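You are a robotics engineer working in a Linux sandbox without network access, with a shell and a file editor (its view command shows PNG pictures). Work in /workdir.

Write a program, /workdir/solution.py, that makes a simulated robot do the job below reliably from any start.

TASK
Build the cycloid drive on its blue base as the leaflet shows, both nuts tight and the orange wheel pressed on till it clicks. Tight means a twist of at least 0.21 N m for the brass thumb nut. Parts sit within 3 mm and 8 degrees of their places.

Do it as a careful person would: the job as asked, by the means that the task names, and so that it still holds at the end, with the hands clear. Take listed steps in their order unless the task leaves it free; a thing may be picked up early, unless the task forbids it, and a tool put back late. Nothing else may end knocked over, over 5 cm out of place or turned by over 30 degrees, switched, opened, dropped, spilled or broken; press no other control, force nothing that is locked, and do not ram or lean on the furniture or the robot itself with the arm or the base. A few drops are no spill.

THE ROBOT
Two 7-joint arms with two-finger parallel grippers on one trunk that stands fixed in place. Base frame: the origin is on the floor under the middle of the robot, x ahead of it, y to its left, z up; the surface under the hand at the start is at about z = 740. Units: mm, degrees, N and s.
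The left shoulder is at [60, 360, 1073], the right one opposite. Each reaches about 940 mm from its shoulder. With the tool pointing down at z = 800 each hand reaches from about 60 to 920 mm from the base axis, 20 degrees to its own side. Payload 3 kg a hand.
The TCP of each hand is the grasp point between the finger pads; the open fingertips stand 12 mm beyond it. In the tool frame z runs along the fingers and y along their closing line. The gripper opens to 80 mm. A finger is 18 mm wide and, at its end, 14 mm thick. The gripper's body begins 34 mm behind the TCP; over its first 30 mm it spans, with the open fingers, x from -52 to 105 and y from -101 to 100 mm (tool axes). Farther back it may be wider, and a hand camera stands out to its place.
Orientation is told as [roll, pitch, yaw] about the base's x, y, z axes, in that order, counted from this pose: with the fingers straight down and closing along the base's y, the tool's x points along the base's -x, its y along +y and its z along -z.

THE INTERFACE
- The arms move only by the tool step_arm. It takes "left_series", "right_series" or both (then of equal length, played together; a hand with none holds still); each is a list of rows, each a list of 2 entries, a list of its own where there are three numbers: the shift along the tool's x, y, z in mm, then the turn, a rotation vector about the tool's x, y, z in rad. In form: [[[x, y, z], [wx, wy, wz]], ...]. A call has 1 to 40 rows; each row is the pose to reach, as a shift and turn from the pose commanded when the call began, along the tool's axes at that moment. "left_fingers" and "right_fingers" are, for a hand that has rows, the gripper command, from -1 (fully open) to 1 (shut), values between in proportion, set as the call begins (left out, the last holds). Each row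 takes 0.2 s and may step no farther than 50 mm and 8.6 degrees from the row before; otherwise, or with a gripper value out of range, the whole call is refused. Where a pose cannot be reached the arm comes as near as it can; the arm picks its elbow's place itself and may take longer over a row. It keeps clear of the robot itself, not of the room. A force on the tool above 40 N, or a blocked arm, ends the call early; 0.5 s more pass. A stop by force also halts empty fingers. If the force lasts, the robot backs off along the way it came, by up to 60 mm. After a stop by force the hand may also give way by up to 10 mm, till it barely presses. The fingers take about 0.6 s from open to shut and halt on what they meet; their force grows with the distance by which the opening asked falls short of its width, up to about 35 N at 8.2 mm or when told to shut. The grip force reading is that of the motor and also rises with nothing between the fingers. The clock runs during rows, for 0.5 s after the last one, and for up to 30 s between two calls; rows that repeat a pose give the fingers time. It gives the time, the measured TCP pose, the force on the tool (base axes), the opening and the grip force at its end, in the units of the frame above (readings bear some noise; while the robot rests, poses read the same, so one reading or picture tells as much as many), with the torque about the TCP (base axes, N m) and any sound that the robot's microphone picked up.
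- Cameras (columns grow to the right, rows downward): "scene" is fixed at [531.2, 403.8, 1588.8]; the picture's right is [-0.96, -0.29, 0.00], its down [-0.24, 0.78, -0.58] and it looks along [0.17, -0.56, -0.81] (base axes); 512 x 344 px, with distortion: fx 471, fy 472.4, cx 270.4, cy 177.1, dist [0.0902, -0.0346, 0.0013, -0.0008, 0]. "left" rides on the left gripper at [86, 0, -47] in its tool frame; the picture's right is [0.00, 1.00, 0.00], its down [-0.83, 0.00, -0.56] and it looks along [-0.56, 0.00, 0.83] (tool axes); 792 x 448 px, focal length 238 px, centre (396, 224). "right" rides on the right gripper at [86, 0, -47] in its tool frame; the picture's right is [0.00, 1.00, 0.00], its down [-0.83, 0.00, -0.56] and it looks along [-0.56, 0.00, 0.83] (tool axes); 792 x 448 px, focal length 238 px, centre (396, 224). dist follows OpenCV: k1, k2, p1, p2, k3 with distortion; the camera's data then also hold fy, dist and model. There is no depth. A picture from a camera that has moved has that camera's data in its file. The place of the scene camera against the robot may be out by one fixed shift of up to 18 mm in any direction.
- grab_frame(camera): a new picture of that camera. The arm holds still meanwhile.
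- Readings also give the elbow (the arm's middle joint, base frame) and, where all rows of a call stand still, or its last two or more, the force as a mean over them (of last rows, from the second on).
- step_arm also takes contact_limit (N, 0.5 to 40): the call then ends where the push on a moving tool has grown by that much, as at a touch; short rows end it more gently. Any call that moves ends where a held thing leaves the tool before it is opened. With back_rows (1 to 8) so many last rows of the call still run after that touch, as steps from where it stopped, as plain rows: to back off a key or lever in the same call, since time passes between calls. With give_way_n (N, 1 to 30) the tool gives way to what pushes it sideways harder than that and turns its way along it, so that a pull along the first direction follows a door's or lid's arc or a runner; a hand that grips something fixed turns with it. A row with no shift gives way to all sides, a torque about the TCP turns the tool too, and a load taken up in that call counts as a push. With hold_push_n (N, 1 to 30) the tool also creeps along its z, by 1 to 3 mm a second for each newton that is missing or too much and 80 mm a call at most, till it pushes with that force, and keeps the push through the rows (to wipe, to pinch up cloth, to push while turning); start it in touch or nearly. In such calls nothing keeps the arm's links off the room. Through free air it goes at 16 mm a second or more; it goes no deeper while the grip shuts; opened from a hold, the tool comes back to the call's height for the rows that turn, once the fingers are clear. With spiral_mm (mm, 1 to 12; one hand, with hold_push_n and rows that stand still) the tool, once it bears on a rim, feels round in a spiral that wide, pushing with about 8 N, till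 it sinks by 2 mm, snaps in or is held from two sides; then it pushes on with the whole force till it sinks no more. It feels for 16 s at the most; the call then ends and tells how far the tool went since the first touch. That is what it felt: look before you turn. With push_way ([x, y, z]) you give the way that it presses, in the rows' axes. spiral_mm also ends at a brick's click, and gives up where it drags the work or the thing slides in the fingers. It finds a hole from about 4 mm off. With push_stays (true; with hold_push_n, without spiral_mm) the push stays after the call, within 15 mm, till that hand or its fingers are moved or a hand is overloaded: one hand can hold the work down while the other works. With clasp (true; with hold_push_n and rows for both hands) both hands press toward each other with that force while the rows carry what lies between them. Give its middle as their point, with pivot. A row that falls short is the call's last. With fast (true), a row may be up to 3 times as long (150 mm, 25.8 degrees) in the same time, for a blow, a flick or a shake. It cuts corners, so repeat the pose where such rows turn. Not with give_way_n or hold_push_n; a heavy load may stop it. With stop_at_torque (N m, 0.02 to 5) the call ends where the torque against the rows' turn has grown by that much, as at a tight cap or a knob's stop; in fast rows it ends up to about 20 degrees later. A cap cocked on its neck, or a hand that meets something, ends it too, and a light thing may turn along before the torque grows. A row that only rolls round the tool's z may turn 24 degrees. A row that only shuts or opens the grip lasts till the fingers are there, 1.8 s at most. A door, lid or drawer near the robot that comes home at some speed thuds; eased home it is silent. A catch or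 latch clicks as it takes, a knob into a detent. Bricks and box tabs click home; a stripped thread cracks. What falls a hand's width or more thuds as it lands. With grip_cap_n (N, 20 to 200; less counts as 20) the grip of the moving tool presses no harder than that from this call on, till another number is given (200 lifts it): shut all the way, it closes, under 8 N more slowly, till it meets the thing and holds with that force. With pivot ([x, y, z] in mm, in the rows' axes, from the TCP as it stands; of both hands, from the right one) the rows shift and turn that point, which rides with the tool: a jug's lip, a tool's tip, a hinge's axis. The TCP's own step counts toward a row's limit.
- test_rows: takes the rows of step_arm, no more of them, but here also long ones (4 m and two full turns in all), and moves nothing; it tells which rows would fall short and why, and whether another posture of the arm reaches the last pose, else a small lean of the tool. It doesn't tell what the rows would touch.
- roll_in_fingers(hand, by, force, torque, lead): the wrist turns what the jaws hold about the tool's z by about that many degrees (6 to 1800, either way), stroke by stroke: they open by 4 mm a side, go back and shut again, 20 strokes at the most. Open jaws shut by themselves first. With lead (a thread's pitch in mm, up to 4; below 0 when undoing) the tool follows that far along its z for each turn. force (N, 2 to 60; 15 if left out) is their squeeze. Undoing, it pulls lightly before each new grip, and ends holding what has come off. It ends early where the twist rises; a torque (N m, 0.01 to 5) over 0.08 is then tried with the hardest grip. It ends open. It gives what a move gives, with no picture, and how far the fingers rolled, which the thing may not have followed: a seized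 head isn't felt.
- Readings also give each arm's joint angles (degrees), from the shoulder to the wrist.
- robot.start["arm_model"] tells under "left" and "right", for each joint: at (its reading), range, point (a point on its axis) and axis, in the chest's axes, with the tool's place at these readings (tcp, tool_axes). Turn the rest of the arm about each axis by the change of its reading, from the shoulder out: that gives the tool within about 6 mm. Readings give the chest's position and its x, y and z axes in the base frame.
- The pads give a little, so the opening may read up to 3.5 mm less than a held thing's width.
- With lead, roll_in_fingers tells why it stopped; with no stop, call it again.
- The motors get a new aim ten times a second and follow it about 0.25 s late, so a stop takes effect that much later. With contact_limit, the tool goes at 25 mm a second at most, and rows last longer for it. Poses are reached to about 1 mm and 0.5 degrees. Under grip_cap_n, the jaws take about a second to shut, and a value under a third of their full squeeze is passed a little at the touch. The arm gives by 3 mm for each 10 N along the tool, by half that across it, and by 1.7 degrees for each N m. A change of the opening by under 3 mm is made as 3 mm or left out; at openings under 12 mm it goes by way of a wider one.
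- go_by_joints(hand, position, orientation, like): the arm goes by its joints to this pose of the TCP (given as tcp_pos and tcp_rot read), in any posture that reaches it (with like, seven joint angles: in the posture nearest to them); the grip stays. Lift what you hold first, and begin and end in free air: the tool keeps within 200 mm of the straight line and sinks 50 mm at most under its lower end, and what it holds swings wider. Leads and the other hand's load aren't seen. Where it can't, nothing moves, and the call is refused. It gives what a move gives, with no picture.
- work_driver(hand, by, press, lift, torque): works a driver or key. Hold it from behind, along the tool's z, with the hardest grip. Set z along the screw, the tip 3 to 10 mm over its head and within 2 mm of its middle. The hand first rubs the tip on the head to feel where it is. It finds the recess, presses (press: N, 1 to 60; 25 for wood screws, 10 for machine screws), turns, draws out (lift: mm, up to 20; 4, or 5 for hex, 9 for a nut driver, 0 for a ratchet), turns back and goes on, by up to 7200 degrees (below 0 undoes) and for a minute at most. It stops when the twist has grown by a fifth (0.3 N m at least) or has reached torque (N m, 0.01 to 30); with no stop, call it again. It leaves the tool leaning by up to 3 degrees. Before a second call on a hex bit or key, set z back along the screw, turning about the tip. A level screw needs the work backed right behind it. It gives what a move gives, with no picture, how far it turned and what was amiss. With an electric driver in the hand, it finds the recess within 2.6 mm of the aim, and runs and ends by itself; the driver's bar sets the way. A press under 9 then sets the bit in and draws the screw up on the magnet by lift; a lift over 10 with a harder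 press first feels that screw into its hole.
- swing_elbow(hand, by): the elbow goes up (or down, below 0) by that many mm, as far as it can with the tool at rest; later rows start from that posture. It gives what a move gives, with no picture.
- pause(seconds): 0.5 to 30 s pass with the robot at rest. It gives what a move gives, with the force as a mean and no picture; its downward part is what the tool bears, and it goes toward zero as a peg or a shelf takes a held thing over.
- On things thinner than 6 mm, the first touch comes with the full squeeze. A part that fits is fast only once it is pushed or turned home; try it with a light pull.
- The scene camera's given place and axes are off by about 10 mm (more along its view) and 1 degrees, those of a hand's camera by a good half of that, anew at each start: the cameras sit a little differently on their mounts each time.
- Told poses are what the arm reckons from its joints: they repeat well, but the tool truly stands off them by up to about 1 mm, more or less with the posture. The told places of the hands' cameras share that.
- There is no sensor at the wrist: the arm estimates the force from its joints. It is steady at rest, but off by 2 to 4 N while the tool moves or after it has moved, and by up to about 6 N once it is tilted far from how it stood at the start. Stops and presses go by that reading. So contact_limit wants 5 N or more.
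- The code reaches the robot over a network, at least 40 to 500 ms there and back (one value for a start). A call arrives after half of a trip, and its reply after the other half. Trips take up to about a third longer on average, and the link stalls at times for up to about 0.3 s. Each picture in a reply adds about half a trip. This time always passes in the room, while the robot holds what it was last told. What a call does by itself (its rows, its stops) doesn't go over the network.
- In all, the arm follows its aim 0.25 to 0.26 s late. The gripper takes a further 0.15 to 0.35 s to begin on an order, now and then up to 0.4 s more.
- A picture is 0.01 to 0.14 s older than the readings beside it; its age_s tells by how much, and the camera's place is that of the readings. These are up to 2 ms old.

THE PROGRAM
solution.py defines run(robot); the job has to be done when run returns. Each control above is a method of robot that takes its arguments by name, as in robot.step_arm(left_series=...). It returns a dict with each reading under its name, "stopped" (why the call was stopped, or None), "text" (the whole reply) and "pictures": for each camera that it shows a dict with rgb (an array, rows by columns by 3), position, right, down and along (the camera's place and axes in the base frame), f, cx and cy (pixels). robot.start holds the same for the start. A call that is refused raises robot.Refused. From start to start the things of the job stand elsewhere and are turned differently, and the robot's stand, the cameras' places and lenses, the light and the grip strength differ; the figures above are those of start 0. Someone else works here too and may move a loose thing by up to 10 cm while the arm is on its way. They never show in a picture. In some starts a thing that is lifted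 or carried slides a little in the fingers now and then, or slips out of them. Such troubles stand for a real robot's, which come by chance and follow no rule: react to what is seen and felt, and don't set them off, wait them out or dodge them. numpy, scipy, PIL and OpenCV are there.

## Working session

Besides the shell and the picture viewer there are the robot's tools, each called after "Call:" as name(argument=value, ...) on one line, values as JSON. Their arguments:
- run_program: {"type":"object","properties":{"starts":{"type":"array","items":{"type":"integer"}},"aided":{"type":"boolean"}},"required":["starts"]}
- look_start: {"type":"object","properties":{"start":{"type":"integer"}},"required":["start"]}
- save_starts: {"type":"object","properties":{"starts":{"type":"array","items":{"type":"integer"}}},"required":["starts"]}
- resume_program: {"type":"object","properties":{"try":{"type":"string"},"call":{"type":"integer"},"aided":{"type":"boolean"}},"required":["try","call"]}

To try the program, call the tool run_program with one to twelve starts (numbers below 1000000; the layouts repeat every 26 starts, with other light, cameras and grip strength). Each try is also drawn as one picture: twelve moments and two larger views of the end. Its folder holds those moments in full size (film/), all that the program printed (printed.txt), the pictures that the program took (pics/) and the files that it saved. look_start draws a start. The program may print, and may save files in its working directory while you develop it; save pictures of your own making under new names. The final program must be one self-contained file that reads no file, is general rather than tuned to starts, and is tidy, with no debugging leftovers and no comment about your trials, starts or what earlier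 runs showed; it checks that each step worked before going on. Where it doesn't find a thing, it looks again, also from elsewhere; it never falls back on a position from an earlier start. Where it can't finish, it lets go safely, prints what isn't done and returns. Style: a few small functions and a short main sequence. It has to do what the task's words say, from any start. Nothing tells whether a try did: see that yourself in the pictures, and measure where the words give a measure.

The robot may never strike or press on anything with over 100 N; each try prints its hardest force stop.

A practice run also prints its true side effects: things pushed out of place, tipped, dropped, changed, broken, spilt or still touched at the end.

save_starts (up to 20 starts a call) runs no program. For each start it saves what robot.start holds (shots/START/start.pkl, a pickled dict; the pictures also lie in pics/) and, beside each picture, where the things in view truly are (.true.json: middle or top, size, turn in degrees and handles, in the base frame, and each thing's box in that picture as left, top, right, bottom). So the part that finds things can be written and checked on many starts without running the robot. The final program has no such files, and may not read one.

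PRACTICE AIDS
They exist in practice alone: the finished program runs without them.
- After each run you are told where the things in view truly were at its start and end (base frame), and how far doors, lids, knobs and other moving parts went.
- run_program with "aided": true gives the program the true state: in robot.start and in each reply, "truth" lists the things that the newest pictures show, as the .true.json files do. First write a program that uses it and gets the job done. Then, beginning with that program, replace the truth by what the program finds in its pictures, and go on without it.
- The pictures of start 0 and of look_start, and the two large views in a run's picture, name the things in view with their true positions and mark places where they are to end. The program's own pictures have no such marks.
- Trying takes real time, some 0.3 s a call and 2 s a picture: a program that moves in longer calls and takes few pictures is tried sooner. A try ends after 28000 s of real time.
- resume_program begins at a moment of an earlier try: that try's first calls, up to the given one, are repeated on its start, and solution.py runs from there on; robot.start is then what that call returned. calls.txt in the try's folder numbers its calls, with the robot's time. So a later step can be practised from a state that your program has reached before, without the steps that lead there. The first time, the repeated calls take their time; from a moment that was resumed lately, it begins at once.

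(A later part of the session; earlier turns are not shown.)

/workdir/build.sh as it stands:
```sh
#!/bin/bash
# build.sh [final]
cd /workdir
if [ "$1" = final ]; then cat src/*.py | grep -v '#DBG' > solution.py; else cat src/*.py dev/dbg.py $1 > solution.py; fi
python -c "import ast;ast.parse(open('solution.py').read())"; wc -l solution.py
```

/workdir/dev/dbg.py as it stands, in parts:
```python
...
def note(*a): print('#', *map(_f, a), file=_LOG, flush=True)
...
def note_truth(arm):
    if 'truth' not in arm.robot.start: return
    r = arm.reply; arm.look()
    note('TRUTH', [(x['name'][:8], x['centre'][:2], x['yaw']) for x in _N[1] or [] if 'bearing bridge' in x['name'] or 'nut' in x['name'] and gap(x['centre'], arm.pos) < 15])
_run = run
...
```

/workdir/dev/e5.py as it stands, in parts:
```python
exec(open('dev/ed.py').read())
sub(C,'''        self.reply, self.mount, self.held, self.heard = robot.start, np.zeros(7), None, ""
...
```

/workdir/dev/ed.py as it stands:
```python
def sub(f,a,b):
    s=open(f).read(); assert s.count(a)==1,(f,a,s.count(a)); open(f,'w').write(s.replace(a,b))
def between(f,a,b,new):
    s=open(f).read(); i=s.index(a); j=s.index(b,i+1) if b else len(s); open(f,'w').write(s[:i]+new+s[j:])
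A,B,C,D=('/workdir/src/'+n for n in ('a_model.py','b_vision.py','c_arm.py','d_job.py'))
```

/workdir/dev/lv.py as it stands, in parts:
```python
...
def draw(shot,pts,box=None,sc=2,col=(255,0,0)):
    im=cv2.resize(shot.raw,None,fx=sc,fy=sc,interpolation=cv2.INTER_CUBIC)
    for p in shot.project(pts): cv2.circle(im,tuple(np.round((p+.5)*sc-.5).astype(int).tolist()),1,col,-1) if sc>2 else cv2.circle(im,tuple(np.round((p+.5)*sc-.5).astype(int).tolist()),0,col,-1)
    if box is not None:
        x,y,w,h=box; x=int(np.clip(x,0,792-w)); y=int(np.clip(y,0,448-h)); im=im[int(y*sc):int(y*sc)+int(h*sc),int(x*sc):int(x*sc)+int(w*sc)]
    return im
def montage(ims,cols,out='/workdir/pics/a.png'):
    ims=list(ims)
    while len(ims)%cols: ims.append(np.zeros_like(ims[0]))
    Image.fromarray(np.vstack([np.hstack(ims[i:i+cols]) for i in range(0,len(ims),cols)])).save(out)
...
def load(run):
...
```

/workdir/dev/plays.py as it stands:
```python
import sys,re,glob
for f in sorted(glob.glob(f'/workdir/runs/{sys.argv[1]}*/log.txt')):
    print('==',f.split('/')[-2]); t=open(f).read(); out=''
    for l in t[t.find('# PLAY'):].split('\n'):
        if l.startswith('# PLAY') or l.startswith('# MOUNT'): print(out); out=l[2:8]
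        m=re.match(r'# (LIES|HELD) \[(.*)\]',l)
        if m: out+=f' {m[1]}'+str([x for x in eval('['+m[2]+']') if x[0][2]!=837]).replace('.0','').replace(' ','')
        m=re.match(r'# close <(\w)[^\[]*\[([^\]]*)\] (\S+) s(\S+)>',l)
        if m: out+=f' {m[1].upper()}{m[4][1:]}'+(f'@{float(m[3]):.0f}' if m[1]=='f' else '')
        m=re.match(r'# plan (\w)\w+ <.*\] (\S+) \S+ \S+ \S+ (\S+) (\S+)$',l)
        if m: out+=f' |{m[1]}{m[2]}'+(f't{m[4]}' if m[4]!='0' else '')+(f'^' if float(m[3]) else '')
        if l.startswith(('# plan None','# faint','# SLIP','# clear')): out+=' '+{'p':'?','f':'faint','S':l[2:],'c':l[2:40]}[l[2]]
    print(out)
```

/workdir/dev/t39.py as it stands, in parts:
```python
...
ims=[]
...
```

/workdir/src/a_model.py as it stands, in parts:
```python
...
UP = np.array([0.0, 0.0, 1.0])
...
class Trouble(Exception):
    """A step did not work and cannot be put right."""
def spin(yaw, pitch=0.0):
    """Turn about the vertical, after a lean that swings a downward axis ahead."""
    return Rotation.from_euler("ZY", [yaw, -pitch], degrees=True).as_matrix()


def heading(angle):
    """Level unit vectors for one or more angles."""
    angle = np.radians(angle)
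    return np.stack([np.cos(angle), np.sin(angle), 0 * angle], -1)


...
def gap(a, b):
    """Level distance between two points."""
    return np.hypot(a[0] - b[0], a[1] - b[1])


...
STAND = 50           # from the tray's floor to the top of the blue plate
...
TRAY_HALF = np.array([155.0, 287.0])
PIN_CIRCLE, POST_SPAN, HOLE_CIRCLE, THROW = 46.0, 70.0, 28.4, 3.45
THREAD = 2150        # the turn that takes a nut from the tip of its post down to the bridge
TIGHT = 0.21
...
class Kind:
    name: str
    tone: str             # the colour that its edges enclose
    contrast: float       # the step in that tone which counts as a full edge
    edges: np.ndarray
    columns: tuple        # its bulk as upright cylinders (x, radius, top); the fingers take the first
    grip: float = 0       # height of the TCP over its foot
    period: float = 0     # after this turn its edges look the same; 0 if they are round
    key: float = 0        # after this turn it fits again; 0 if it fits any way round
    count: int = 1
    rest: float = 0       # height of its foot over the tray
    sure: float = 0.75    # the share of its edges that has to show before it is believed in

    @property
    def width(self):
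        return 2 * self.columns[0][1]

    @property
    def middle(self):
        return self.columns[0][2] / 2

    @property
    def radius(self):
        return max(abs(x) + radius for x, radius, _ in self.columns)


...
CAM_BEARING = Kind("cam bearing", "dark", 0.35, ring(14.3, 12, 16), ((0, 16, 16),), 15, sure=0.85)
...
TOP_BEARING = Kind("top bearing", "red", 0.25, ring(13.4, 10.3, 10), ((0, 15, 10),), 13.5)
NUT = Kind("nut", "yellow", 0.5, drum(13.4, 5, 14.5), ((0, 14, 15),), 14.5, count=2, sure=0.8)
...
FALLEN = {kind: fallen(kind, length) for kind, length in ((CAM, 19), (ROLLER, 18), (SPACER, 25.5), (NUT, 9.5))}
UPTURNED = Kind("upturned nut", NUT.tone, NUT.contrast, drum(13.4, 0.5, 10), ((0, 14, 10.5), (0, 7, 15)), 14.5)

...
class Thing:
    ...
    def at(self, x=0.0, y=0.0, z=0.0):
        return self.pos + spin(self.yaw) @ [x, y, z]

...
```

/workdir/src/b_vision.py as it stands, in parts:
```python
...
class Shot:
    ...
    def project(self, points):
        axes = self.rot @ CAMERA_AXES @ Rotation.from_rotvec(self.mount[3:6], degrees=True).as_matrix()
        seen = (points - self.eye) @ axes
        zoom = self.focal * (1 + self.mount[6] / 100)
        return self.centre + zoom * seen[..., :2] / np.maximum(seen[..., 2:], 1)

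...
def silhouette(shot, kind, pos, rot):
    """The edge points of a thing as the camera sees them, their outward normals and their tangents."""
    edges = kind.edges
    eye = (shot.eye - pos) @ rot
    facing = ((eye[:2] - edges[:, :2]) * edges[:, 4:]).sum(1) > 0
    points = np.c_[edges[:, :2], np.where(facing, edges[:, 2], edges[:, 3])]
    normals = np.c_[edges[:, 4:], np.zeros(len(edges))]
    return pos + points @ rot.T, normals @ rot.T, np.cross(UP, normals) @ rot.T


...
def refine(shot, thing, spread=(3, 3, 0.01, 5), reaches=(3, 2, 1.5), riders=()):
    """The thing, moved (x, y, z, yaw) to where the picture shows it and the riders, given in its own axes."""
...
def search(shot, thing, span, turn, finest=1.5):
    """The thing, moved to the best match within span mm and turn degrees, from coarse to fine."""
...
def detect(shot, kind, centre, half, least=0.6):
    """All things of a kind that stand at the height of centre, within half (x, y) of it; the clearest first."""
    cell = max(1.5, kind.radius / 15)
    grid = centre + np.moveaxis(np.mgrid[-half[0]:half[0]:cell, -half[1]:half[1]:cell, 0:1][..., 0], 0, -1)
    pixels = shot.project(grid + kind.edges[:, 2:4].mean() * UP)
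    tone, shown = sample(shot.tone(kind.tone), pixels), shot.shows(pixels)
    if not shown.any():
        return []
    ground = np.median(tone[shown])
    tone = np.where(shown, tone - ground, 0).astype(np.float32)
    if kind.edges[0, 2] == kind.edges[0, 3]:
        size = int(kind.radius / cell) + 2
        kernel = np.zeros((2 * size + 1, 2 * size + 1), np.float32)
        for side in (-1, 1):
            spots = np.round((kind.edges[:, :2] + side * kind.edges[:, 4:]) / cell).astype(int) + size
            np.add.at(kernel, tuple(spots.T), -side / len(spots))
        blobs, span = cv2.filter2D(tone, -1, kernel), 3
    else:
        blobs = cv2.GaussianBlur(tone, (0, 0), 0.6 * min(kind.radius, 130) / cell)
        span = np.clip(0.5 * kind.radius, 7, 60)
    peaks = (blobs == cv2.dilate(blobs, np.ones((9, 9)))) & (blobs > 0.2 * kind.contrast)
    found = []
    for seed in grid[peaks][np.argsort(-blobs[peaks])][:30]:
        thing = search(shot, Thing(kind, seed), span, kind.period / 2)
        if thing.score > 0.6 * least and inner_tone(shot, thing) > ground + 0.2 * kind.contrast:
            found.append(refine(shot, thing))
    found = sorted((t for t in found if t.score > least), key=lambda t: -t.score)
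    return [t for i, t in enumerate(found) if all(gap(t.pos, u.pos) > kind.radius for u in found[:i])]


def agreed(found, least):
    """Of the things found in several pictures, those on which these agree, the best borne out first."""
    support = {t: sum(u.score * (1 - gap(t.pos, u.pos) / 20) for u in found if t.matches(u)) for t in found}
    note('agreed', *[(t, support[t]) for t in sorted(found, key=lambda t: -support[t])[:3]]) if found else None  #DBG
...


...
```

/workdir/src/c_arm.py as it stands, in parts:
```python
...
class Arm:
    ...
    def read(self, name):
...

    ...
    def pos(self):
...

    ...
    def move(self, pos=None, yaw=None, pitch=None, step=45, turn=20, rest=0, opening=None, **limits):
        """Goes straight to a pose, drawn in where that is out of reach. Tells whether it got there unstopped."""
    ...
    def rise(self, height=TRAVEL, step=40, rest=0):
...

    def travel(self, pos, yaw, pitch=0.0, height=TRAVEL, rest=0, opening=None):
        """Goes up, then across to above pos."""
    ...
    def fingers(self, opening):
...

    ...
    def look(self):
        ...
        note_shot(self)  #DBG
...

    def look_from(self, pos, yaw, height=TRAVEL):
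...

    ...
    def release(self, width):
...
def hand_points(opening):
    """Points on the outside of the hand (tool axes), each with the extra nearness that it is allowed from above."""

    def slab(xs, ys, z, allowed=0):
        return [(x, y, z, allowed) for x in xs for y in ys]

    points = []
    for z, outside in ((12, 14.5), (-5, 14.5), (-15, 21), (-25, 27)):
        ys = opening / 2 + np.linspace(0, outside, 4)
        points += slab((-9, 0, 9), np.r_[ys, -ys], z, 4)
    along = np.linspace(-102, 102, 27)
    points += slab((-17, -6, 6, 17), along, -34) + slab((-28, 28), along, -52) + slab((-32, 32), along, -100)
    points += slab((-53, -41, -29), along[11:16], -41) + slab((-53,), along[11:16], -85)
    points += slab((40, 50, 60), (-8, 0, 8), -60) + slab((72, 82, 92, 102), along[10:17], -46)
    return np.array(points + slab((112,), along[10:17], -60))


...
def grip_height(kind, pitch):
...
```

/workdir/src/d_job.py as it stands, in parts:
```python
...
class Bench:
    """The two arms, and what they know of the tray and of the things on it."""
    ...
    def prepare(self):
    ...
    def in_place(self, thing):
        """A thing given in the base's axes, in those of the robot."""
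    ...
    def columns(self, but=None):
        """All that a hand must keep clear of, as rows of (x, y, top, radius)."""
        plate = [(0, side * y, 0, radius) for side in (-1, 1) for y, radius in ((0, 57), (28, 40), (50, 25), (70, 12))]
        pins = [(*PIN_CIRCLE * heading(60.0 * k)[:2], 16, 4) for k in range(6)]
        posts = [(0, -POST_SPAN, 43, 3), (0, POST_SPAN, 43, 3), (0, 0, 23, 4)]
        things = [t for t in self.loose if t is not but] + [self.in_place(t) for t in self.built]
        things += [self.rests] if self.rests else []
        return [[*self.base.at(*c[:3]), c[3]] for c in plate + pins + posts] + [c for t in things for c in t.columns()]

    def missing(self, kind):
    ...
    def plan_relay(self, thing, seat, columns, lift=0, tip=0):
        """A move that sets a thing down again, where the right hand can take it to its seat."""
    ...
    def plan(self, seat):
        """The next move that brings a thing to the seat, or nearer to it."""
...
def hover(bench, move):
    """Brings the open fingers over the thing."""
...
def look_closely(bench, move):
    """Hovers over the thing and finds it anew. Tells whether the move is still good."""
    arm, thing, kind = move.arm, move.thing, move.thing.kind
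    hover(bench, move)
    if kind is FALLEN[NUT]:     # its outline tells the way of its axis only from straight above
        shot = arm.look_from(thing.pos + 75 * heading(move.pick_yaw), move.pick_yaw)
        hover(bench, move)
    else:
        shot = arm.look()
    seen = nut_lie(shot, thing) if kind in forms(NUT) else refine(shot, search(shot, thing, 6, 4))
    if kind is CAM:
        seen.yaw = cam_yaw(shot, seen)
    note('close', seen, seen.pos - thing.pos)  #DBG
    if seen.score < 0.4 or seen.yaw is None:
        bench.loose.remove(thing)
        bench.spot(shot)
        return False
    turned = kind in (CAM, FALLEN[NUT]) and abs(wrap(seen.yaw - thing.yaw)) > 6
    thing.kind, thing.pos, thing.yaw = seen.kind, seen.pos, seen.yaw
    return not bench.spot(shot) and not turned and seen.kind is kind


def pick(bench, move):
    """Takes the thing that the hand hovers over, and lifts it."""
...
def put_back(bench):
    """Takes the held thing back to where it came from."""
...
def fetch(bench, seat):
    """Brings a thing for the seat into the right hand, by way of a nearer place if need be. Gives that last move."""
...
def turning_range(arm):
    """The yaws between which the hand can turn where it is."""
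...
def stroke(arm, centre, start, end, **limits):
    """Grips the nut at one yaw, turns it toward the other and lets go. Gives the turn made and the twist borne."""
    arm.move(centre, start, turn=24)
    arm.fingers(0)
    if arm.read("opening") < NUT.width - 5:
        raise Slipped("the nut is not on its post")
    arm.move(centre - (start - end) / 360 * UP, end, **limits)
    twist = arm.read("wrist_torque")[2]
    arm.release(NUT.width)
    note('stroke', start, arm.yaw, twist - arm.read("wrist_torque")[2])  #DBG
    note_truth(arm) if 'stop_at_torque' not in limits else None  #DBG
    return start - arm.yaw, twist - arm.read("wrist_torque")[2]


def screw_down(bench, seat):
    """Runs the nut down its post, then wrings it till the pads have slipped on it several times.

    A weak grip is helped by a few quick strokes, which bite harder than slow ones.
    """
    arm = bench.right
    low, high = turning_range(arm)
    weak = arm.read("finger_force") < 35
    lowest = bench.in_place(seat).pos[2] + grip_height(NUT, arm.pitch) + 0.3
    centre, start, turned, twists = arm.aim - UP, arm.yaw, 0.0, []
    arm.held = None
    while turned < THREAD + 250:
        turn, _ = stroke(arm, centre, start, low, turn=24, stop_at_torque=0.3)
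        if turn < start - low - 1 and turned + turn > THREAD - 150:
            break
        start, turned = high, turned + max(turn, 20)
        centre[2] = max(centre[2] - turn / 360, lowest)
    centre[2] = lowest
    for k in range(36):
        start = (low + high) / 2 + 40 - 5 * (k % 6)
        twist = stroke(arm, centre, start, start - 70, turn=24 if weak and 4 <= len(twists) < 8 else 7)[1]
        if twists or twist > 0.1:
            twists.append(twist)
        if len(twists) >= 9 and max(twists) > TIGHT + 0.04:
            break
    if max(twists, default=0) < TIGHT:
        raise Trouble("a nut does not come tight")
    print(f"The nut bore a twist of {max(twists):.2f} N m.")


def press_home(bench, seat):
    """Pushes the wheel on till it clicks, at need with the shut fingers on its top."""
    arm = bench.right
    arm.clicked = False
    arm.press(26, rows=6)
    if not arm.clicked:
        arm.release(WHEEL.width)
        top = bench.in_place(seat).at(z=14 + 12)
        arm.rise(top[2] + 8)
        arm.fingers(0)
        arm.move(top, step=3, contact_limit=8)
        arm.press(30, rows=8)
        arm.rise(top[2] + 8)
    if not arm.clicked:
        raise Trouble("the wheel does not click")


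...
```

```bash
cd /workdir && python - <<'E'
exec(open('dev/ed.py').read())
between(D,"def screw_down(","def press_home(",'''def wring(arm, nut, centre, yaw, quick):
    """Turns the nut till the pads have slipped on it many times, and gives the greatest twist that it bore.

    So many of the strokes are quick ones, which bite harder but drag the loose base: the hand follows it by sight.
    """
    twists, last = [], None
    for k in range(36):
        start = yaw + 40 - 5 * (k % 6)
        twist = stroke(arm, centre, start, start - 70, turn=24 if 4 <= len(twists) < 4 + quick else 7)[1]
        if twists or twist > 0.1:
            twists.append(twist)
            shot = arm.look()
            seen = refine(shot, search(shot, last or nut, 24, 0))
            note('follow', seen, seen.pos - (last or nut).pos)  #DBG
            note_truth(arm)  #DBG
            if seen.score > 0.6:
                centre, last = centre + seen.pos - (last or seen).pos, seen
        if len(twists) >= 10 and max(twists) > TIGHT + 0.04:
            break
    return max(twists, default=0)


def screw_down(bench, seat):
    """Runs the nut down its post, then wrings it tight; a weak grip needs quick strokes for that."""
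    arm, nut = bench.right, bench.in_place(seat)
    low, high = turning_range(arm)
    quick = 5 if arm.read("finger_force") < 35 else 0
    lowest = nut.pos[2] + grip_height(NUT, arm.pitch) + 0.3
    centre, start, turned = arm.aim - UP, arm.yaw, 0.0
    arm.held = None
    while turned < THREAD + 250:
        turn, _ = stroke(arm, centre, start, low, turn=24, stop_at_torque=0.3)
        if turn < start - low - 1 and turned + turn > THREAD - 150:
            break
        start, turned = high, turned + max(turn, 20)
        centre[2] = max(centre[2] - turn / 360, lowest)
    twist = wring(arm, nut, np.r_[centre[:2], lowest], (low + high) / 2, quick)
    if twist < TIGHT:
        raise Trouble("a nut does not come tight")
    print(f"The nut bore a twist of {twist:.2f} N m.")


''')
sub(D,"    note_truth(arm) if 'stop_at_torque' not in limits else None  #DBG\n","")
sub('dev/dbg.py',"    r = arm.reply; arm.look()\n","")
sub(D,'''        pins = [(*PIN_CIRCLE''','''        foot = [(x, y, 8 - STAND, 20) for x in (-43, -14, 14, 43) for y in (-67, -40, 40, 67)]
        pins = [(*PIN_CIRCLE''')
sub(D,'''        return [[*self.base.at(*c[:3]), c[3]] for c in plate + pins + posts] + [c for t in things for c in t.columns()]
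''','''        base = [[*self.base.at(x, y, top), radius] for x, y, top, radius in plate + foot + pins + posts]
        return base + [column for thing in things for column in thing.columns()]
''')
sub(C,"    return np.array(points + slab((112,), along[10:17], -60))","    return np.array(points + slab((112,), along[10:17], -60) + slab((112,), along[10:17], -90))")
E
cat > dev/t50.py <<'E'
exec(open('/workdir/dev/lv.py').read())
for run in ('030_start107','030_start110','031_start107','031_start110','031_start112'):
    L=load(run); row=[]
    for i,d in enumerate(L.S):
        if d['tag']!='note_truth': continue
        n=[x for x in d['truth'] if 'nut' in x['name'] and gap(x['centre'],d['pos'])<30]
        if not n: continue
        s=L[i]; t=refine(s,search(s,Thing(NUT,d['pos']-[0,0,14.8]),24,0)); row.append([*(t.pos-n[0]['centre'])[:2],t.score])
    row=np.array(row); print(run,row.min(0),row.max(0))
E
python dev/t50.py; sed -n 1,12p dev/sum.py; ls dev/t4[0-5].py; grep -l "plan_seating\|\.plan(" dev/t*.py
```

```text
030_start107 [-1.84 -1.21  0.86] [-1.07 -0.62  0.93]
030_start110 [-2.09 -1.4   0.86] [-0.91  0.04  0.99]
031_start107 [-2.16 -1.48  0.68] [-0.96 -0.33  0.94]
031_start110 [-2.35 -1.5   0.67] [-0.63 -0.16  0.97]
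031_start112 [-1.97 -1.31  0.85] [-0.17 -0.07  0.99]
import sys,re,glob
for f in sorted(sum((glob.glob(f'runs/{a}*/log.txt') for a in sys.argv[1:]),[])):
    out=[]; 
    for l in open(f):
        w=l.split()
        if l.startswith('# MOUNT'): out.append('|'+w[2][:3]+(w[3][0] if w[2] in('cam',) and w[3][0]!='[' else ''))
        elif l.startswith('# insert'):
            out.append(f'i{w[2] if w[2]!="0" else ""}:{float(w[3]):.1f}') if float(w[3])>1 or w[2]!='0' else None
        elif 'spiral' in l[:90]: out.append('SPIRAL')
        elif l.startswith('# base'):
            d=[float(x) for x in re.findall(r'-?\d+\.\d*',l[l.rindex('['):])]; s=float(re.search(r' s(\d\.\d+)',l)[1])
            if abs(d[0])>1 or abs(d[1])>1 or s<0.35: out.append(f'B({d[0]:.1f},{d[1]:.1f},s{s})')
dev/t40.py
dev/t41.py
dev/t42.py
dev/t43.py
dev/t44.py
dev/t45.py
dev/t22.py
dev/t38.py
dev/t40.py
dev/t41.py
```

```bash
cd /workdir && ls shots | tr '\n' ' '; cat > dev/t51.py <<'E'
import types,sys,json,glob
from multiprocessing import Pool
def model(d):
    g={'note':lambda *a:None,'__name__':'builtins'}; exec(''.join(open(f).read() for f in sorted(glob.glob(f'/workdir/{d}/*.py'))),g); return types.SimpleNamespace(**g)
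N={'ring roller':'ROLLER','bridge spacer':'SPACER','eccentric cam':'CAM','cam bearing':'CAM_BEARING','lobed disc':'DISC','output hub':'HUB','bearing bridge':'BRIDGE','top bearing':'TOP_BEARING','brass thumb nut':'NUT','output wheel':'WHEEL'}
def go(a):
    d,layout=a; m=model(d); np=m.np; T={}
    for f in glob.glob(f'/workdir/shots/{layout}/**/*.true.json',recursive=True):
        j=json.load(open(f))
        for t in (j if isinstance(j,list) else j['things']):
            if t['name'] in N: T[(t['name'],*t['centre'][:2])]=t
    y0=[t['centre'][1] for t in T.values() if t['name']=='bearing bridge'][0]
    st={f'{s}_{k}':v for s in('left','right') for k,v in(('tcp_pos',[500,0,1000]),('tcp_rot',[0,0,0]))}
    b=m.Bench(types.SimpleNamespace(start=st)); b.base=m.Thing(m.BASE,np.array([790.,y0,796])); b.tray=m.Thing(m.TRAY,np.array([735.5,y0,746]))
    b.loose=[m.Thing(getattr(m,N[t['name']]),np.array([*t['centre'][:2],746.+getattr(m,N[t['name']]).rest]),t['yaw']-90.*(t['name']!='bearing bridge')) for t in T.values()]
    b.rests=m.Thing(m.BRIDGE,np.array([640.,y0,748]),90); out=[]
    S=[(m.CAM,(3.45,0,0),0),(m.CAM_BEARING,(3.45,0,0),0)]+[(m.ROLLER,46*m.heading(x),0) for x in (0,60,-60,120,-120,180)]+[(m.DISC,(3.45,0,0),36),(m.HUB,(0,0,2),36),(m.SPACER,(0,70,0),0),(m.SPACER,(0,-70,0),0),(m.BRIDGE,(0,0,25.5),90),(m.TOP_BEARING,(0,0,32.5),0),(m.NUT,(0,-70,39.5),0),(m.NUT,(0,70,39.5),0),(m.WHEEL,(0,0,42),0)]
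    for k,p,yaw in S:
        seat=m.Thing(k,np.array(p,float),yaw); s=''
        if not any(t.kind is k for t in b.loose): out.append('?'); b.built.append(seat); continue
        for _ in range(4):
            goal=b.in_place(seat); mv=b.plan(goal)
            if not mv: s+='NONE'; break
            s+=f'{mv.arm.side[0]}{mv.pitch}:{mv.cost:.0f}'; b.loose.remove(mv.thing); mv.arm.yaw=mv.place_yaw
            if mv.goal is goal: break
            b.loose.append(mv.goal)
        b.built.append(seat); out.append(s)
    return out
if __name__=='__main__':
    Ls=[l for l in range(26) if glob.glob(f'/workdir/shots/{l}')]
    with Pool(4) as p: A=p.map(go,[('src_027',l) for l in Ls]); B=p.map(go,[('src',l) for l in Ls])
    for l,a,b in zip(Ls,A,B): print(l,a.count('?'),'NONE' in ''.join(b),[(i,x,y) for i,(x,y) in enumerate(zip(a,b)) if x!=y])
E
time python dev/t51.py
```

```text
0 1 10 11 12 13 14 15 16 17 18 19 2 20 21 22 23 24 25 3 4 5 6 7 8 9 0 1 False []
1 1 False [(3, 'l0:1r8:26', 'l0:1r8:25'), (6, 'l-12:31r0:2', 'l-12:22r0:1'), (7, 'l8:14r0:0', 'l8:9r0:0')]
2 1 False []
3 1 False [(13, 'r0:6', 'r0:12')]
4 1 False []
5 1 False []
6 1 False []
7 1 False [(3, 'l0:1r8:26', 'l0:1r8:25'), (6, 'l-12:31r0:2', 'l-12:22r0:1'), (7, 'l8:14r0:0', 'l8:9r0:0')]
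8 1 False []
9 1 False []
10 1 False []
11 1 False []
12 1 False []
13 1 False []
14 1 False []
15 1 False [(3, 'l0:1r8:26', 'l0:1r8:25'), (6, 'l-12:31r0:2', 'l-12:22r0:1'), (7, 'l8:14r0:0', 'l8:9r0:0')]
16 1 False []
17 1 False []
18 1 False []
19 1 False []
20 1 False []
21 1 False []
22 1 False []
23 1 False []
24 1 False []
25 1 False []
real	1m38.040s
user	3m5.650s
sys	0m7.118s
```

```bash
cd /workdir && grep -H "Trying again\|Stopped" runs/0{15,16,17,18,19,20,21,22,23,24,27,30,31}_*/printed.txt | grep -v forced | sed 's#runs/##;s#/printed.txt##' | cut -c1-130; for r in 030_start107 031_start112; do grep -B5 "SLIPPED the\|^# MOUNT cam bearing" runs/$r/log.txt | grep -E "thud|left the|slid" | cut -c1-330; done
```

```text
015_start0:Stopped: the roller does not go onto its place. Not done: bridge, lobed disc, hub, wheel, top bearing, nut, roller, spa
015_start3:Stopped: no lobed disc is to be found where a hand can take it. Not done: bridge, lobed disc, hub, wheel, top bearing, 
015_start8:Trying again: something is in the way at the cam.
015_start8:Trying again: something is in the way at the cam.
015_start8:Trying again: something is in the way at the cam.
015_start8:Trying again: something is in the way at the cam.
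015_start8:Trying again: the fingers did not shut on the cam.
015_start8:Stopped: the cam does not go onto its place. Not done: bridge, lobed disc, hub, wheel, top bearing, cam, nut, cam beari
016_start0:Trying again: the top bearing left the fingers.
016_start12:Trying again: something is in the way at the wheel.
016_start12:Trying again: something is in the way at the wheel.
016_start12:Trying again: something is in the way at the wheel.
016_start12:Trying again: something is in the way at the wheel.
016_start12:Trying again: something is in the way at the wheel.
016_start12:Stopped: the wheel does not go onto its place. Not done: wheel.
016_start4:Stopped: no hub is to be found where a hand can take it. Not done: bridge, hub, wheel, top bearing, nut, spacer.
017_start11:Trying again: the fingers did not shut on the cam bearing.
017_start11:Stopped: no wheel is to be found where a hand can take it. Not done: wheel.
017_start13:Stopped: no hub is to be found where a hand can take it. Not done: bridge, hub, wheel, top bearing, nut, spacer.
017_start14:Stopped: no hub is to be found where a hand can take it. Not done: bridge, hub, wheel, top bearing, nut, spacer.
017_start16:Stopped: a nut does not come tight. Not done: wheel, nut.
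017_start19:Trying again: the fingers did not shut on the roller.
017_start2:Trying again: the fingers did not shut on the roller.
017_start7:Stopped: no lobed disc is to be found where a hand can take it. Not done: bridge, lobed disc, hub, wheel, top bearing, 
017_start9:Stopped: no hub is to be found where a hand can take it. Not done: bridge, hub, wheel, top bearing, nut, spacer.
022_start37:Trying again: something is in the way at the lobed disc.
022_start37:Trying again: the fingers did not shut on the wheel.
022_start38:Trying again: the fingers did not shut on the roller.
022_start42:Trying again: the fingers did not shut on the roller.
022_start48:Trying again: the fingers did not shut on the roller.
022_start48:Trying again: the nut left the fingers.
024_start54:Trying again: the fingers did not shut on the roller.
024_start70:Trying again: the fingers did not shut on the roller.
024_start76:Trying again: the cam left the fingers.
024_start76:Stopped: no cam is to be found where a hand can take it. Not done: bridge, lobed disc, hub, wheel, top bearing, cam, n
027_start112:Trying again: the nut left the fingers.
027_start112:Trying again: the nut is not on its post.
027_start112:Trying again: the nut left the fingers.
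027_start112:Stopped: no nut is to be found where a hand can take it. Not done: wheel, nut.
027_start114:Trying again: the nut left the fingers.
030_start107:Trying again: the cam bearing left the fingers.
030_start107:Stopped: no nut is to be found where a hand can take it. Not done: wheel, nut.
030_start110:Stopped: no nut is to be found where a hand can take it. Not done: wheel, nut.
030_start112:Stopped: no nut is to be found where a hand can take it. Not done: wheel, nut.
031_start107:Trying again: the fingers did not shut on the roller.
031_start112:Trying again: the nut left the fingers.
40 60.4 r rise 5  [634.0, 60.0, 890.1] [0.1, 0.2, -64.1] F [0.0, -0.2, 0.1] Tz -0.04 o 0.0 26.9 ['stopped in row 5 (right hand): the held thing left the tool; the commanded pose is now the measured one']
466 691.1 r rise 5  [712.9, -347.1, 901.4] [0.5, 43.9, -43.8] F [-0.6, 1.5, 0.4] Tz 0.12 o 0.0 25.5 ['stopped in row 5 (right hand): the held thing left the tool; the commanded pose is now the measured one']
# SLIPPED the nut left the fingers
375 598.2 r rise 5  [701.9, -99.4, 901.9] [0.2, 43.7, -39.8] F [0.7, -0.2, 0.4] Tz -0.32 o 0.0 26.7 ['stopped in row 5 (right hand): the held thing left the tool; the commanded pose is now the measured one']
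# SLIPPED the fallen nut left the fingers
419 688.5 r rise 5  [696.5, -95.1, 856.2] [-0.2, -28.1, -39.8] F [0.7, 2.0, 0.5] Tz -0.33 o 0.0 26.5 ['stopped in row 4 (right hand): the held thing left the tool; the commanded pose is now the measured one']
# SLIPPED the upturned nut left the fingers
454 757.3 r rise 5  [693.6, -88.3, 855.7] [0.0, -27.9, -40.1] F [2.5, 0.9, -0.2] Tz -0.41 o 0.0 26.3 ['stopped in row 4 (right hand): the held thing left the tool; the commanded pose is now the measured one']
# SLIPPED the fallen nut left the fingers
```

```bash
cd /workdir && for f in runs/02[0-6]*/log.txt; do grep -E "^# (DROP|LIES)" $f | paste - - | sed "s#^#$(echo $f | cut -d/ -f2) #"; done | grep -v "roller\|spacer\|nut" | sed 's/# DROP //;s/\[[^]]*\]//;s/# LIES//;s/\.0//g' | sort -k2,3 | cut -c1-120; cat dev/x4.py | head -30
```

```text
025_start78 bridge descent 	 [([-0, 1, 3], 0)]
025_start81 bridge descent 	 [([-1, -0, 4], 0)]
025_start86 bridge descent 	 [([-0, -0, 4], 0)]
026_start79 bridge travel 	 [([-26, -1, 10], 44)]
026_start80 bridge travel 	 [([-52, 1, -13], 50)]
020_start0 cam bearing  0 1 [([655, 80, 754], 0, 180)]	# DROP top bearing [ 601.15 -243.79  745.32] 0 0 [([602, -243, 75
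020_start11 cam bearing  0 0 [([635, 60, 754], 0, -174)]	# DROP top bearing [ 638.7  -319.71  745.77] 0 1 [([674, -288, 
025_start83 cam bearing descent 	 [([-1, 1, 8], 0)]
025_start85 cam bearing descent 	 [([1, -0, 9], 0)]
026_start82 cam bearing descent 	 [([-1, 0, 8], 0)]
026_start85 cam bearing descent 	 [([1, 1, 9], 0)]
026_start88 cam bearing descent 	 [([-1, 0, 7], 0)]
026_start90 cam bearing descent 	 [([-1, 0, 8], 0)]
025_start80 cam descent 	 [([2, -1, 28], 17)]
025_start85 cam descent 	 [([11, -1, 10], 90)]
025_start88 cam descent 	 [([2, 0, 28], 18)]
026_start82 cam descent 	 [([1, -0, 27], 12)]
026_start85 cam descent 	 [([-0, -0, 9], 0)]
026_start90 cam descent 	 [([2, -1, 28], 20)]
020_start0 hub  0 1 [([750, -202, 775], 9, -15)]	
020_start11 hub  0 0 [([717, -376, 771], 0, -90)]	
026_start82 hub descent 	 [([-0, 0, 31], 0)]
025_start78 hub travel 	 [([-9, -16, 39], 2)]
025_start83 hub travel 	 [([-84, -56, -30], 133)]
025_start84 hub travel 	 [([-42, -59, -21], 132)]
026_start88 hub travel 	 [([-77, -72, -29], 142)]
020_start14 lobed disc  0 1 [([813, -328, 755], 0, -75)]	# DROP hub [ 716.27 -416.74  745.68] 0 0 [([717, -416, 771], 0,
020_start8 lobed disc  4 0 [([851, -463, 755], 0, 130)]	
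025_start78 lobed disc descent 	 [([0, -3, 9], 0)]
025_start83 lobed disc travel 	 [([3, -26, 28], 2)]
025_start86 lobed disc descent 	 [([-2, 0, 9], 0)]
025_start89 lobed disc travel 	 [([17, -49, 15], 23)]
026_start82 lobed disc travel 	 [([4, -30, 27], 2)]
026_start85 lobed disc travel 	 [([25, -46, 13], 22)]
026_start88 lobed disc descent 	 [([-2, -1, 8], 0)]
020_start14 top bearing  0 1 [([631, -287, 751], 0, 140)]	# DROP wheel [ 634.48 -363.53  745.68] 0 0 []
020_start8 top bearing  0 0 [([709, -390, 751], 0, -117)]	# DROP wheel [ 632.48 -4899  7469] 0 1 []
025_start81 top bearing descent 	 [([-1, -0, 5], 0)]
025_start86 top bearing descent 	 [([1, -0, 5], 0)]
025_start87 top bearing travel 	 [([-87, -48, -63], 90)]
026_start82 top bearing descent 	 [([-1, -0, 4], 0)]
020_start0 wheel  0 1 []	# DROP lobed disc [ 842.95 -285.2   745.32] 0 0 [([841, -285, 755], 0, -65)]
020_start11 wheel  0 0 []	# DROP lobed disc [ 819.36 -375.    745.77] 0 1 [([810, -331, 755], 0, -75)]
026_start82 wheel descent 	 []
025_start81 wheel travel 	 []

def build(bench):
    global plan_move
    bench.prepare(); pm = plan_move; rng = np.random.default_rng(int(abs(bench.base.pos[0] * 1000)))
    NM = {CAM: 'eccentric cam', ROLLER: 'ring roller', SPACER: 'bridge spacer'}
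    def tell(tag, kind): note(tag, kind.name, [(x['centre'], x['tilt'], x['yaw']) for x in _N[1] if x['name'] == NM[kind] and (x['tilt'] > 5)])
    for kind in (CAM, SPACER, ROLLER):
        seat = bench.in_place(Thing(kind, np.array([-46., 0, 0])))
        for tip in (0, 0, 72, -72, 72, -72):
            t = min((t for t in bench.loose if t.kind is kind), key=lambda t: bench.right.stretch(t.pos)); liked = rng.uniform(-90, 150)
            plan_move = lambda *a, **k: pm(*a, **{**k, 'liked_yaw': liked, 'key': 0}) if k else pm(*a)
            move = bench.plan_relay(t, seat, bench.columns(t), tip=72) or bench.plan_relay(t, seat, bench.columns(t), tip=-72) or bench.plan_relay(t, seat, bench.columns(t))
            plan_move = pm
            if move and look_closely(bench, move):
                pick(bench, move); set_down(bench, move.arm, move.goal, move.place_yaw, move.pitch + move.tip)
                if move.tip: break
        for _ in range(4):
            bench.survey([kind]); tell('STATE', kind)
            f = [t for t in bench.loose if t.kind is FALLEN[kind]]
            if not f: break
            c = bench.columns(f[0]); move = bench.plan_relay(f[0], seat, c, tip=72) or bench.plan_relay(f[0], seat, c, tip=-72) or bench.plan_relay(f[0], seat, c)
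            note('plan', move and (move.arm.side, move.thing, move.goal.pos, move.pitch, move.pick_yaw, move.place_yaw, move.cost, move.lift, move.tip))
            if not move: break
            try:
                if look_closely(bench, move):
                    pick(bench, move); set_down(bench, move.arm, move.goal, move.place_yaw, move.pitch + move.tip)
            except Slipped as why:
                note('SLIPPED', why); move.arm.release(kind.width); move.arm.rise()
```

```bash
cd /workdir && grep -n -A3 "DROP top bearing" runs/025_start87/log.txt | cut -c1-100; cat > dev/t52.py <<'E'
exec(open('/workdir/dev/lv.py').read())
L=load('025_start87'); ims=[]
for i,d in enumerate(L.S):
    t=[x for x in d['truth'] or [] if x['name']=='top bearing' and x['tilt']>80]
    if t and len(ims)<12:
        s=L[i]; p=s.project(np.array(t[0]['centre'])); ims.append(draw(s,np.zeros((0,3)),(p[0]-32,p[1]-32,64,64),5))
print(t); montage(ims,4)
E
python dev/t52.py
```

```text
397:# DROP top bearing travel [-35.29 -34.11  64.93]
398-276 498.9 r move 1 {'fingers': -0.05} [754.8, -209.5, 902.3] [0.0, -0.2, -14.0] F [-1.6, 1.2, 0.
399-278 shot 56 move 
400-# LIES [([-87.0, -48.0, -63.0], 90)]
[{'name': 'top bearing', 'centre': [703.0, -223.0, 761.0], 'size': [30.0, 29.0, 10.0], 'yaw': -175.0, 'tilt': 90, 'foot_top_z': [745.0, 777.0]}]
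```

View /workdir/pics/a.png

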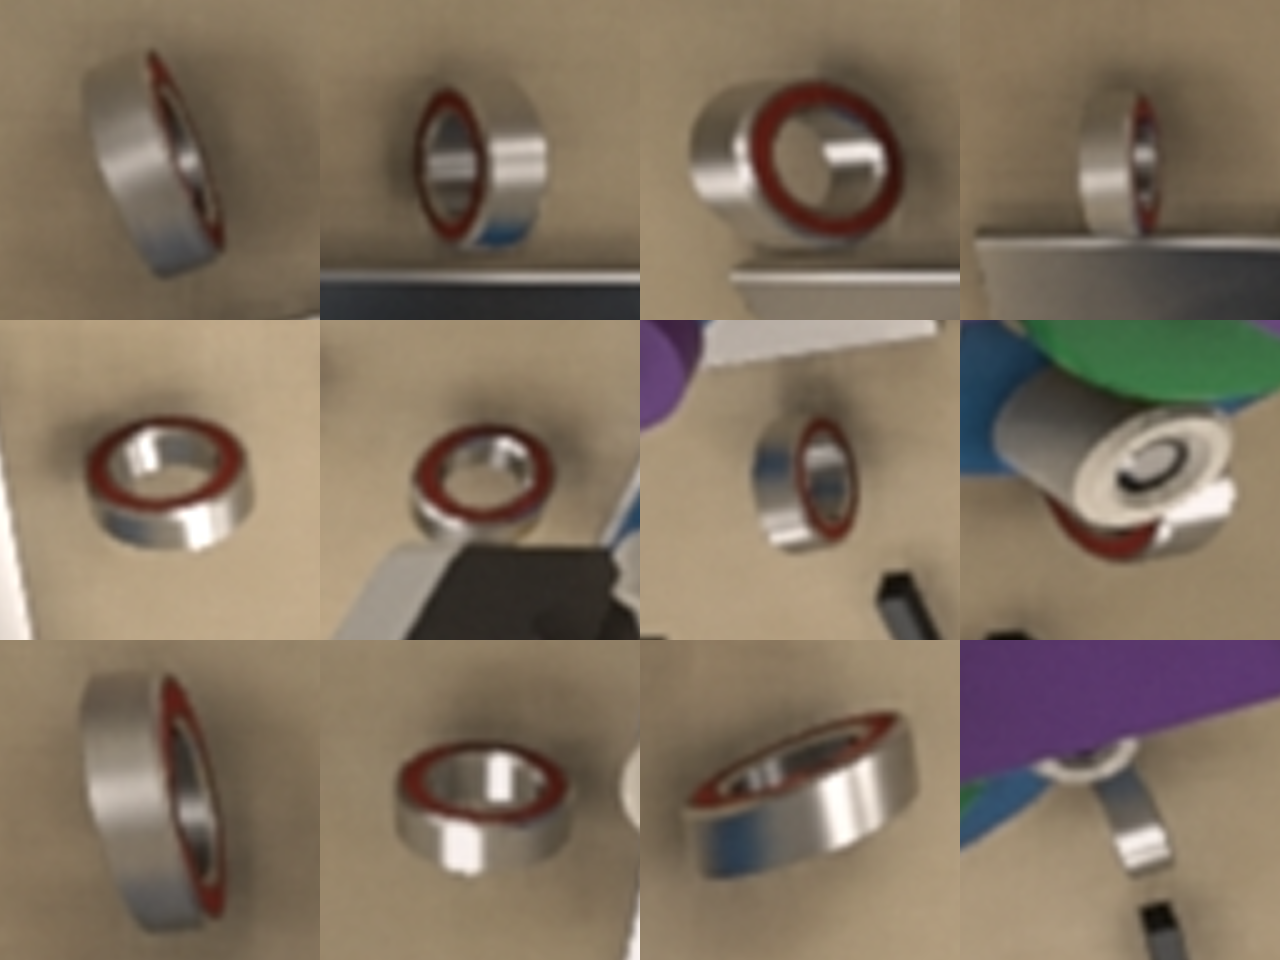

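```bash
cd /workdir && python - <<'E'
exec(open('dev/ed.py').read())
sub(A,'''believed in

''','''believed in
    on_edge: bool = False  # its edges are rings on its two upright faces

''')
sub(A,'''UPTURNED = Kind(''','''FALLEN.update({kind: replace(kind, name=f"fallen {kind.name}", columns=((0, kind.radius, kind.width),),
                             grip=kind.radius, period=180, on_edge=True) for kind in (CAM_BEARING, TOP_BEARING)})
UPTURNED = Kind(''')
sub(B,'''    edges = kind.edges
    eye =''','''    edges = kind.edges
    if kind.on_edge:
        side = np.sign((shot.eye - pos) @ rot[:, 0])
        pos, rot = pos + rot @ [-side * edges[0, 2] / 2, 0, kind.radius], rot @ spin(0, -90 * side)
    eye =''')
sub(B,"    if kind.edges[0, 2] == kind.edges[0, 3]:","    if kind.edges[0, 2] == kind.edges[0, 3] and not kind.on_edge:")
sub(B,"span = np.clip(0.5 * kind.radius, 7, 60)","span = np.clip(0.5 * kind.radius, 11 if kind.on_edge else 7, 60)")
sub(D,'''    if kind is FALLEN[NUT]:     # its outline tells the way of its axis only from straight above
        shot = arm.look_from(thing.pos + 75 * heading(move.pick_yaw), move.pick_yaw)
''','''    if kind is FALLEN[NUT] or kind.on_edge:     # the way of its axis shows from above, a bearing's from before
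        shot = arm.look_from(thing.pos + (-30 if kind.on_edge else 75) * heading(move.pick_yaw), move.pick_yaw)
''')
E
cat > dev/t53.py <<'E'
exec(open('/workdir/dev/lv.py').read())
L=load('025_start87'); K=FALLEN[TOP_BEARING]; F=[]
for i,d in enumerate(L.S):
    t=[x for x in d['truth'] or [] if x['name']=='top bearing' and x['tilt']>80]
    if t and i<70:
        s=L[i]; t0=time.time(); f=detect(s,K,np.array([735.5,-175,746]),TRAY_HALF+20,0.5); u=detect(s,TOP_BEARING,np.array([735.5,-175,746]),TRAY_HALF+20,0.5); F+=f
        print(i,d['tag'],[(x.pos[:2].round(1).tolist(),round(x.yaw),round(float(x.score),2)) for x in f],[round(float(x.score),2) for x in u],round(time.time()-t0,1))
print(t); print([(x.pos,x.yaw) for x in agreed(F,.75)[:1]])
E
python dev/t53.py
```

```text
56 move [] [] 0.2
57 look_from [] [] 0.3
58 look_from [([702.5, -222.6], -84, 0.97)] [] 0.4
59 look_from [] [] 0.2
60 look_from [([703.3, -224.9], -85, 0.96)] [0.7] 0.4
61 look_from [([702.9, -223.1], -86, 0.92)] [0.57] 0.3
62 look_from [] [] 0.2
63 look_from [] [] 0.3
64 look_from [] [] 0.1
65 look_from [([703.6, -223.1], -85, 0.86)] [] 0.3
66 look_from [] [] 0.2
67 look_from [] [] 0.2
68 look_from [] [] 0.2
69 look_from [([702.6, -222.4], -83, 1.0)] [] 0.4
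[{'name': 'top bearing', 'centre': [703.0, -223.0, 761.0], 'size': [30.0, 29.0, 10.0], 'yaw': -175.0, 'tilt': 90, 'foot_top_z': [745.0, 777.0]}]
[(array([ 702.94, -223.11,  746.  ]), np.float64(-85.73585517993175))]
```

```bash
cd /workdir && cat > dev/x7.py <<'E'


# ---- bearing trials
def tell(tag, kind):
    note(tag, [(x['centre'], x['tilt'], x['yaw']) for x in _N[1] or [] if x['name'] == kind.name])
def build(bench):
    bench.prepare(); arm = bench.right
    rng = np.random.default_rng(int(abs(bench.base.pos[0] * 1000)))
    for kind in (CAM_BEARING,) * 5 + (TOP_BEARING,) * 3:
        seat = Thing(kind, np.array([0, 0, 30.]))
        note('PLAY', kind.name)
        try:
            move = fetch(bench, seat); arm.look(); tell('HELD', kind)
            put_back(bench); thing = bench.loose[-1]
            _pm = plan_move; liked = rng.uniform(-90, 150)
            globals()['plan_move'] = lambda *a, **k: _pm(*a, **{**k, 'liked_yaw': liked}) if k else _pm(*a)
            move = bench.plan_relay(thing, bench.in_place(seat), bench.columns(thing), tip=72) or bench.plan_relay(thing, bench.in_place(seat), bench.columns(thing), tip=-72)
            globals()['plan_move'] = _pm
            if move:
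                hover(bench, move); pick(bench, move)
                move.arm.travel(move.goal.pos, move.place_yaw, move.pitch + move.tip * 1.22); move.arm.move(move.goal.at(z=rng.uniform(42, 55)))
                move.arm.held = None; move.arm.fingers(45); arm.robot.pause(seconds=2); _N[0] += 1; move.arm.rise()
                move.arm.look_from(move.goal.pos, 0)
            tell('LIES', kind)
        except Slipped as why: note('SLIPPED', why); arm.release(32); arm.rise(); bench.left.release(32); bench.left.rise()
        except Trouble as why: note('SLIPPED', why)
        bench.loose = []
    for kind in (CAM_BEARING, TOP_BEARING):
        note('PLAY', kind.name); fetch(bench, Thing(kind, np.array([0, 0, 30.]))); arm.look(); tell('HELD', kind); put_back(bench)
E
./build.sh dev/x7.py
```

```text
1306 solution.py
```

Call:
run_program(starts=[109,111], aided=true)

```text
start 109: the program ran to its end; ended at 1065 s after 369 calls; force stops 0; side effects: none; picture: runs/032_start109/film.png
truly, at the start (base frame, mm): ring roller middle [845.0, 65.0, 755.0], turned -90.0 degrees; ring roller middle [845.0, 13.0, 755.0], turned -90.0 degrees; ring roller middle [845.0, -39.0, 755.0], turned -90.0 degrees; ring roller middle [793.0, 65.0, 755.0], turned -90.0 degrees; ring roller middle [793.0, 13.0, 755.0], turned -90.0 degrees; ring roller middle [793.0, -39.0, 755.0], turned -90.0 degrees; bridge spacer middle [735.0, 65.0, 759.0], turned -90.0 degrees; bridge spacer middle [735.0, 13.0, 759.0], turned -90.0 degrees; eccentric cam middle [735.0, -39.0, 755.0], turned -90.0 degrees; cam bearing middle [635.0, 60.0, 754.0], turned 180.0 degrees; lobed disc middle [818.0, -376.0, 755.0], turned -75.0 degrees; output hub middle [717.0, -375.0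, 771.0], turned -90.0 degrees; bearing bridge middle [640.0, -175.0, 760.0], turned -90.0 degrees; top bearing middle [625.0, -315.0, 751.0], turned 123.0 degrees; brass thumb nut middle [630.0, 0.0, 753.0], turned 180.0 degrees; brass thumb nut middle [670.0, -50.0, 753.0], turned 180.0 degrees
truly, at the end (base frame, mm): ring roller middle [845.0, 65.0, 755.0], turned -90.0 degrees; ring roller middle [845.0, 13.0, 755.0], turned -90.0 degrees; ring roller middle [845.0, -39.0, 755.0], turned -90.0 degrees; ring roller middle [793.0, 65.0, 755.0], turned -90.0 degrees; ring roller middle [793.0, 13.0, 755.0], turned -90.0 degrees; ring roller middle [793.0, -39.0, 755.0], turned -90.0 degrees; bridge spacer middle [735.0, 65.0, 759.0], turned -90.0 degrees; bridge spacer middle [735.0, 13.0, 759.0], turned -90.0 degrees; eccentric cam middle [735.0, -39.0, 755.0], turned -90.0 degrees; cam bearing middle [682.0, -299.0, 754.0], turned 96.0 degrees; lobed disc middle [818.0, -376.0, 755.0], turned -75.0 degrees; output hub middle [717.0, -375.0, 771.0], turned -90.0 degrees; bearing bridge middle [640.0, -175.0, 760.0], turned -90.0 degrees; top bearing middle [664.0, 52.0, 751.0], turned 7.0 degrees; brass thumb nut middle [630.0, 0.0, 753.0], turned 180.0 degrees; brass thumb nut middle [670.0, -50.0, 753.0], turned 180.0 degrees
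The drive is built.

start 111: the program ran to its end; ended at 603 s after 296 calls; force stops 1, the hardest at 40 N; side effects: none; picture: runs/032_start111/film.png
truly, at the start (base frame, mm): ring roller middle [845.0, 165.0, 755.0], turned -90.0 degrees; ring roller middle [845.0, 113.0, 755.0], turned -90.0 degrees; ring roller middle [845.0, 61.0, 755.0], turned -90.0 degrees; ring roller middle [793.0, 165.0, 755.0], turned -90.0 degrees; ring roller middle [793.0, 113.0, 755.0], turned -90.0 degrees; ring roller middle [793.0, 61.0, 755.0], turned -90.0 degrees; bridge spacer middle [735.0, 165.0, 759.0], turned -90.0 degrees; bridge spacer middle [735.0, 113.0, 759.0], turned -90.0 degrees; eccentric cam middle [735.0, 61.0, 755.0], turned -90.0 degrees; cam bearing middle [635.0, 160.0, 754.0], turned 180.0 degrees; lobed disc middle [818.0, -276.0, 755.0], turned -75.0 degrees; output hub middle [717.0, -275.0, 771.0], turned -90.0 degrees; bearing bridge middle [640.0, -75.0, 760.0], turned -90.0 degrees; top bearing middle [729.0, -192.0, 751.0], turned 75.0 degrees; brass thumb nut middle [630.0, 100.0, 753.0], turned 180.0 degrees; brass thumb nut middle [670.0, 50.0, 753.0], turned 180.0 degrees
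truly, at the end (base frame, mm): ring roller middle [845.0, 165.0, 755.0], turned -90.0 degrees; ring roller middle [845.0, 113.0, 755.0], turned -90.0 degrees; ring roller middle [845.0, 61.0, 755.0], turned -90.0 degrees; ring roller middle [793.0, 165.0, 755.0], turned -90.0 degrees; ring roller middle [793.0, 113.0, 755.0], turned -90.0 degrees; ring roller middle [793.0, 61.0, 755.0], turned -90.0 degrees; bridge spacer middle [735.0, 165.0, 759.0], turned -90.0 degrees; bridge spacer middle [735.0, 113.0, 759.0], turned -90.0 degrees; eccentric cam middle [735.0, 61.0, 755.0], turned -90.0 degrees; cam bearing middle [666.0, -196.0, 754.0], turned 128.0 degrees; lobed disc middle [818.0, -276.0, 755.0], turned -75.0 degrees; output hub middle [717.0, -275.0, 771.0], turned -90.0 degrees; bearing bridge middle [640.0, -75.0, 760.0], turned -90.0 degrees; top bearing middle [729.0, -192.0, 751.0], turned 75.0 degrees; brass thumb nut middle [630.0, 100.0, 753.0], turned 180.0 degrees; brass thumb nut middle [670.0, 50.0, 753.0], turned 180.0 degrees
The drive is built.
```

```bash
cd /workdir; python dev/plays.py 032
```

```text
== 032_start109

PLAY c |r0 C.00 HELD[([635,60,895],0,180)] LIES[([628,61,762],90,38)]
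PLAY c ? ? ? SLIPPED no cam bearing is to be found where a hand can take it
PLAY c ? ? ? SLIPPED no cam bearing is to be found where a hand can take it
PLAY c ? ? ? SLIPPED no cam bearing is to be found where a hand can take it
PLAY c ? ? ? SLIPPED no cam bearing is to be found where a hand can take it
PLAY t ? |r0 T.98 HELD[([625,-315,893],0,123)] LIES[([606,-317,761],90,-86)]
PLAY t ? faint |r-44t72 F.82@4 |r0 T.00 SLIPPED something is in the way at the top bearing
PLAY t ? |r0 T.91 HELD[([664,52,894],0,7)] SLIPPED something is in the way at the top bearing
PLAY c ? faint |r28t-72 F.92@-49 |r0 C.00 HELD[([681,-299,895],0,96)]
PLAY t |r0 T.92 HELD[([664,52,894],0,7)]
== 032_start111

PLAY c |r0 C.00 HELD[([635,160,895],0,180)] LIES[([628,-191,754],180,112)]
PLAY c ? |r0 C.00 HELD[([628,-191,895],180,112)] LIES[([628,-196,754],0,100)]
PLAY c ? |r0 C.07 |r0 C.00 HELD[([677,-186,895],0,99)] LIES[([630,-211,762],90,134)]
PLAY c ? faint |r-44t72 F.96@44 SLIPPED something is in the way at the fallen cam bearing
PLAY c ? faint |r28t-72 F.99@44 |r0 C.00 HELD[([667,-196,894],180,126)] LIES[([662,-203,762],90,150)]
PLAY t ? |r0 T.00 HELD[([728,-192,893],0,75)] LIES[([728,-192,893],0,75)]
PLAY t ? |r0 T.00 HELD[([728,-192,893],0,75)] LIES[([728,-192,893],0,75)]
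PLAY t ? |r0 T.00 HELD[([728,-193,894],0,75)] LIES[([728,-193,894],0,75)]
PLAY c ? faint |r-44t72 F.98@60 |r0 C.00 HELD[([666,-196,895],180,128)]
PLAY t |r0 T.00 HELD[([729,-192,893],0,75)]
```

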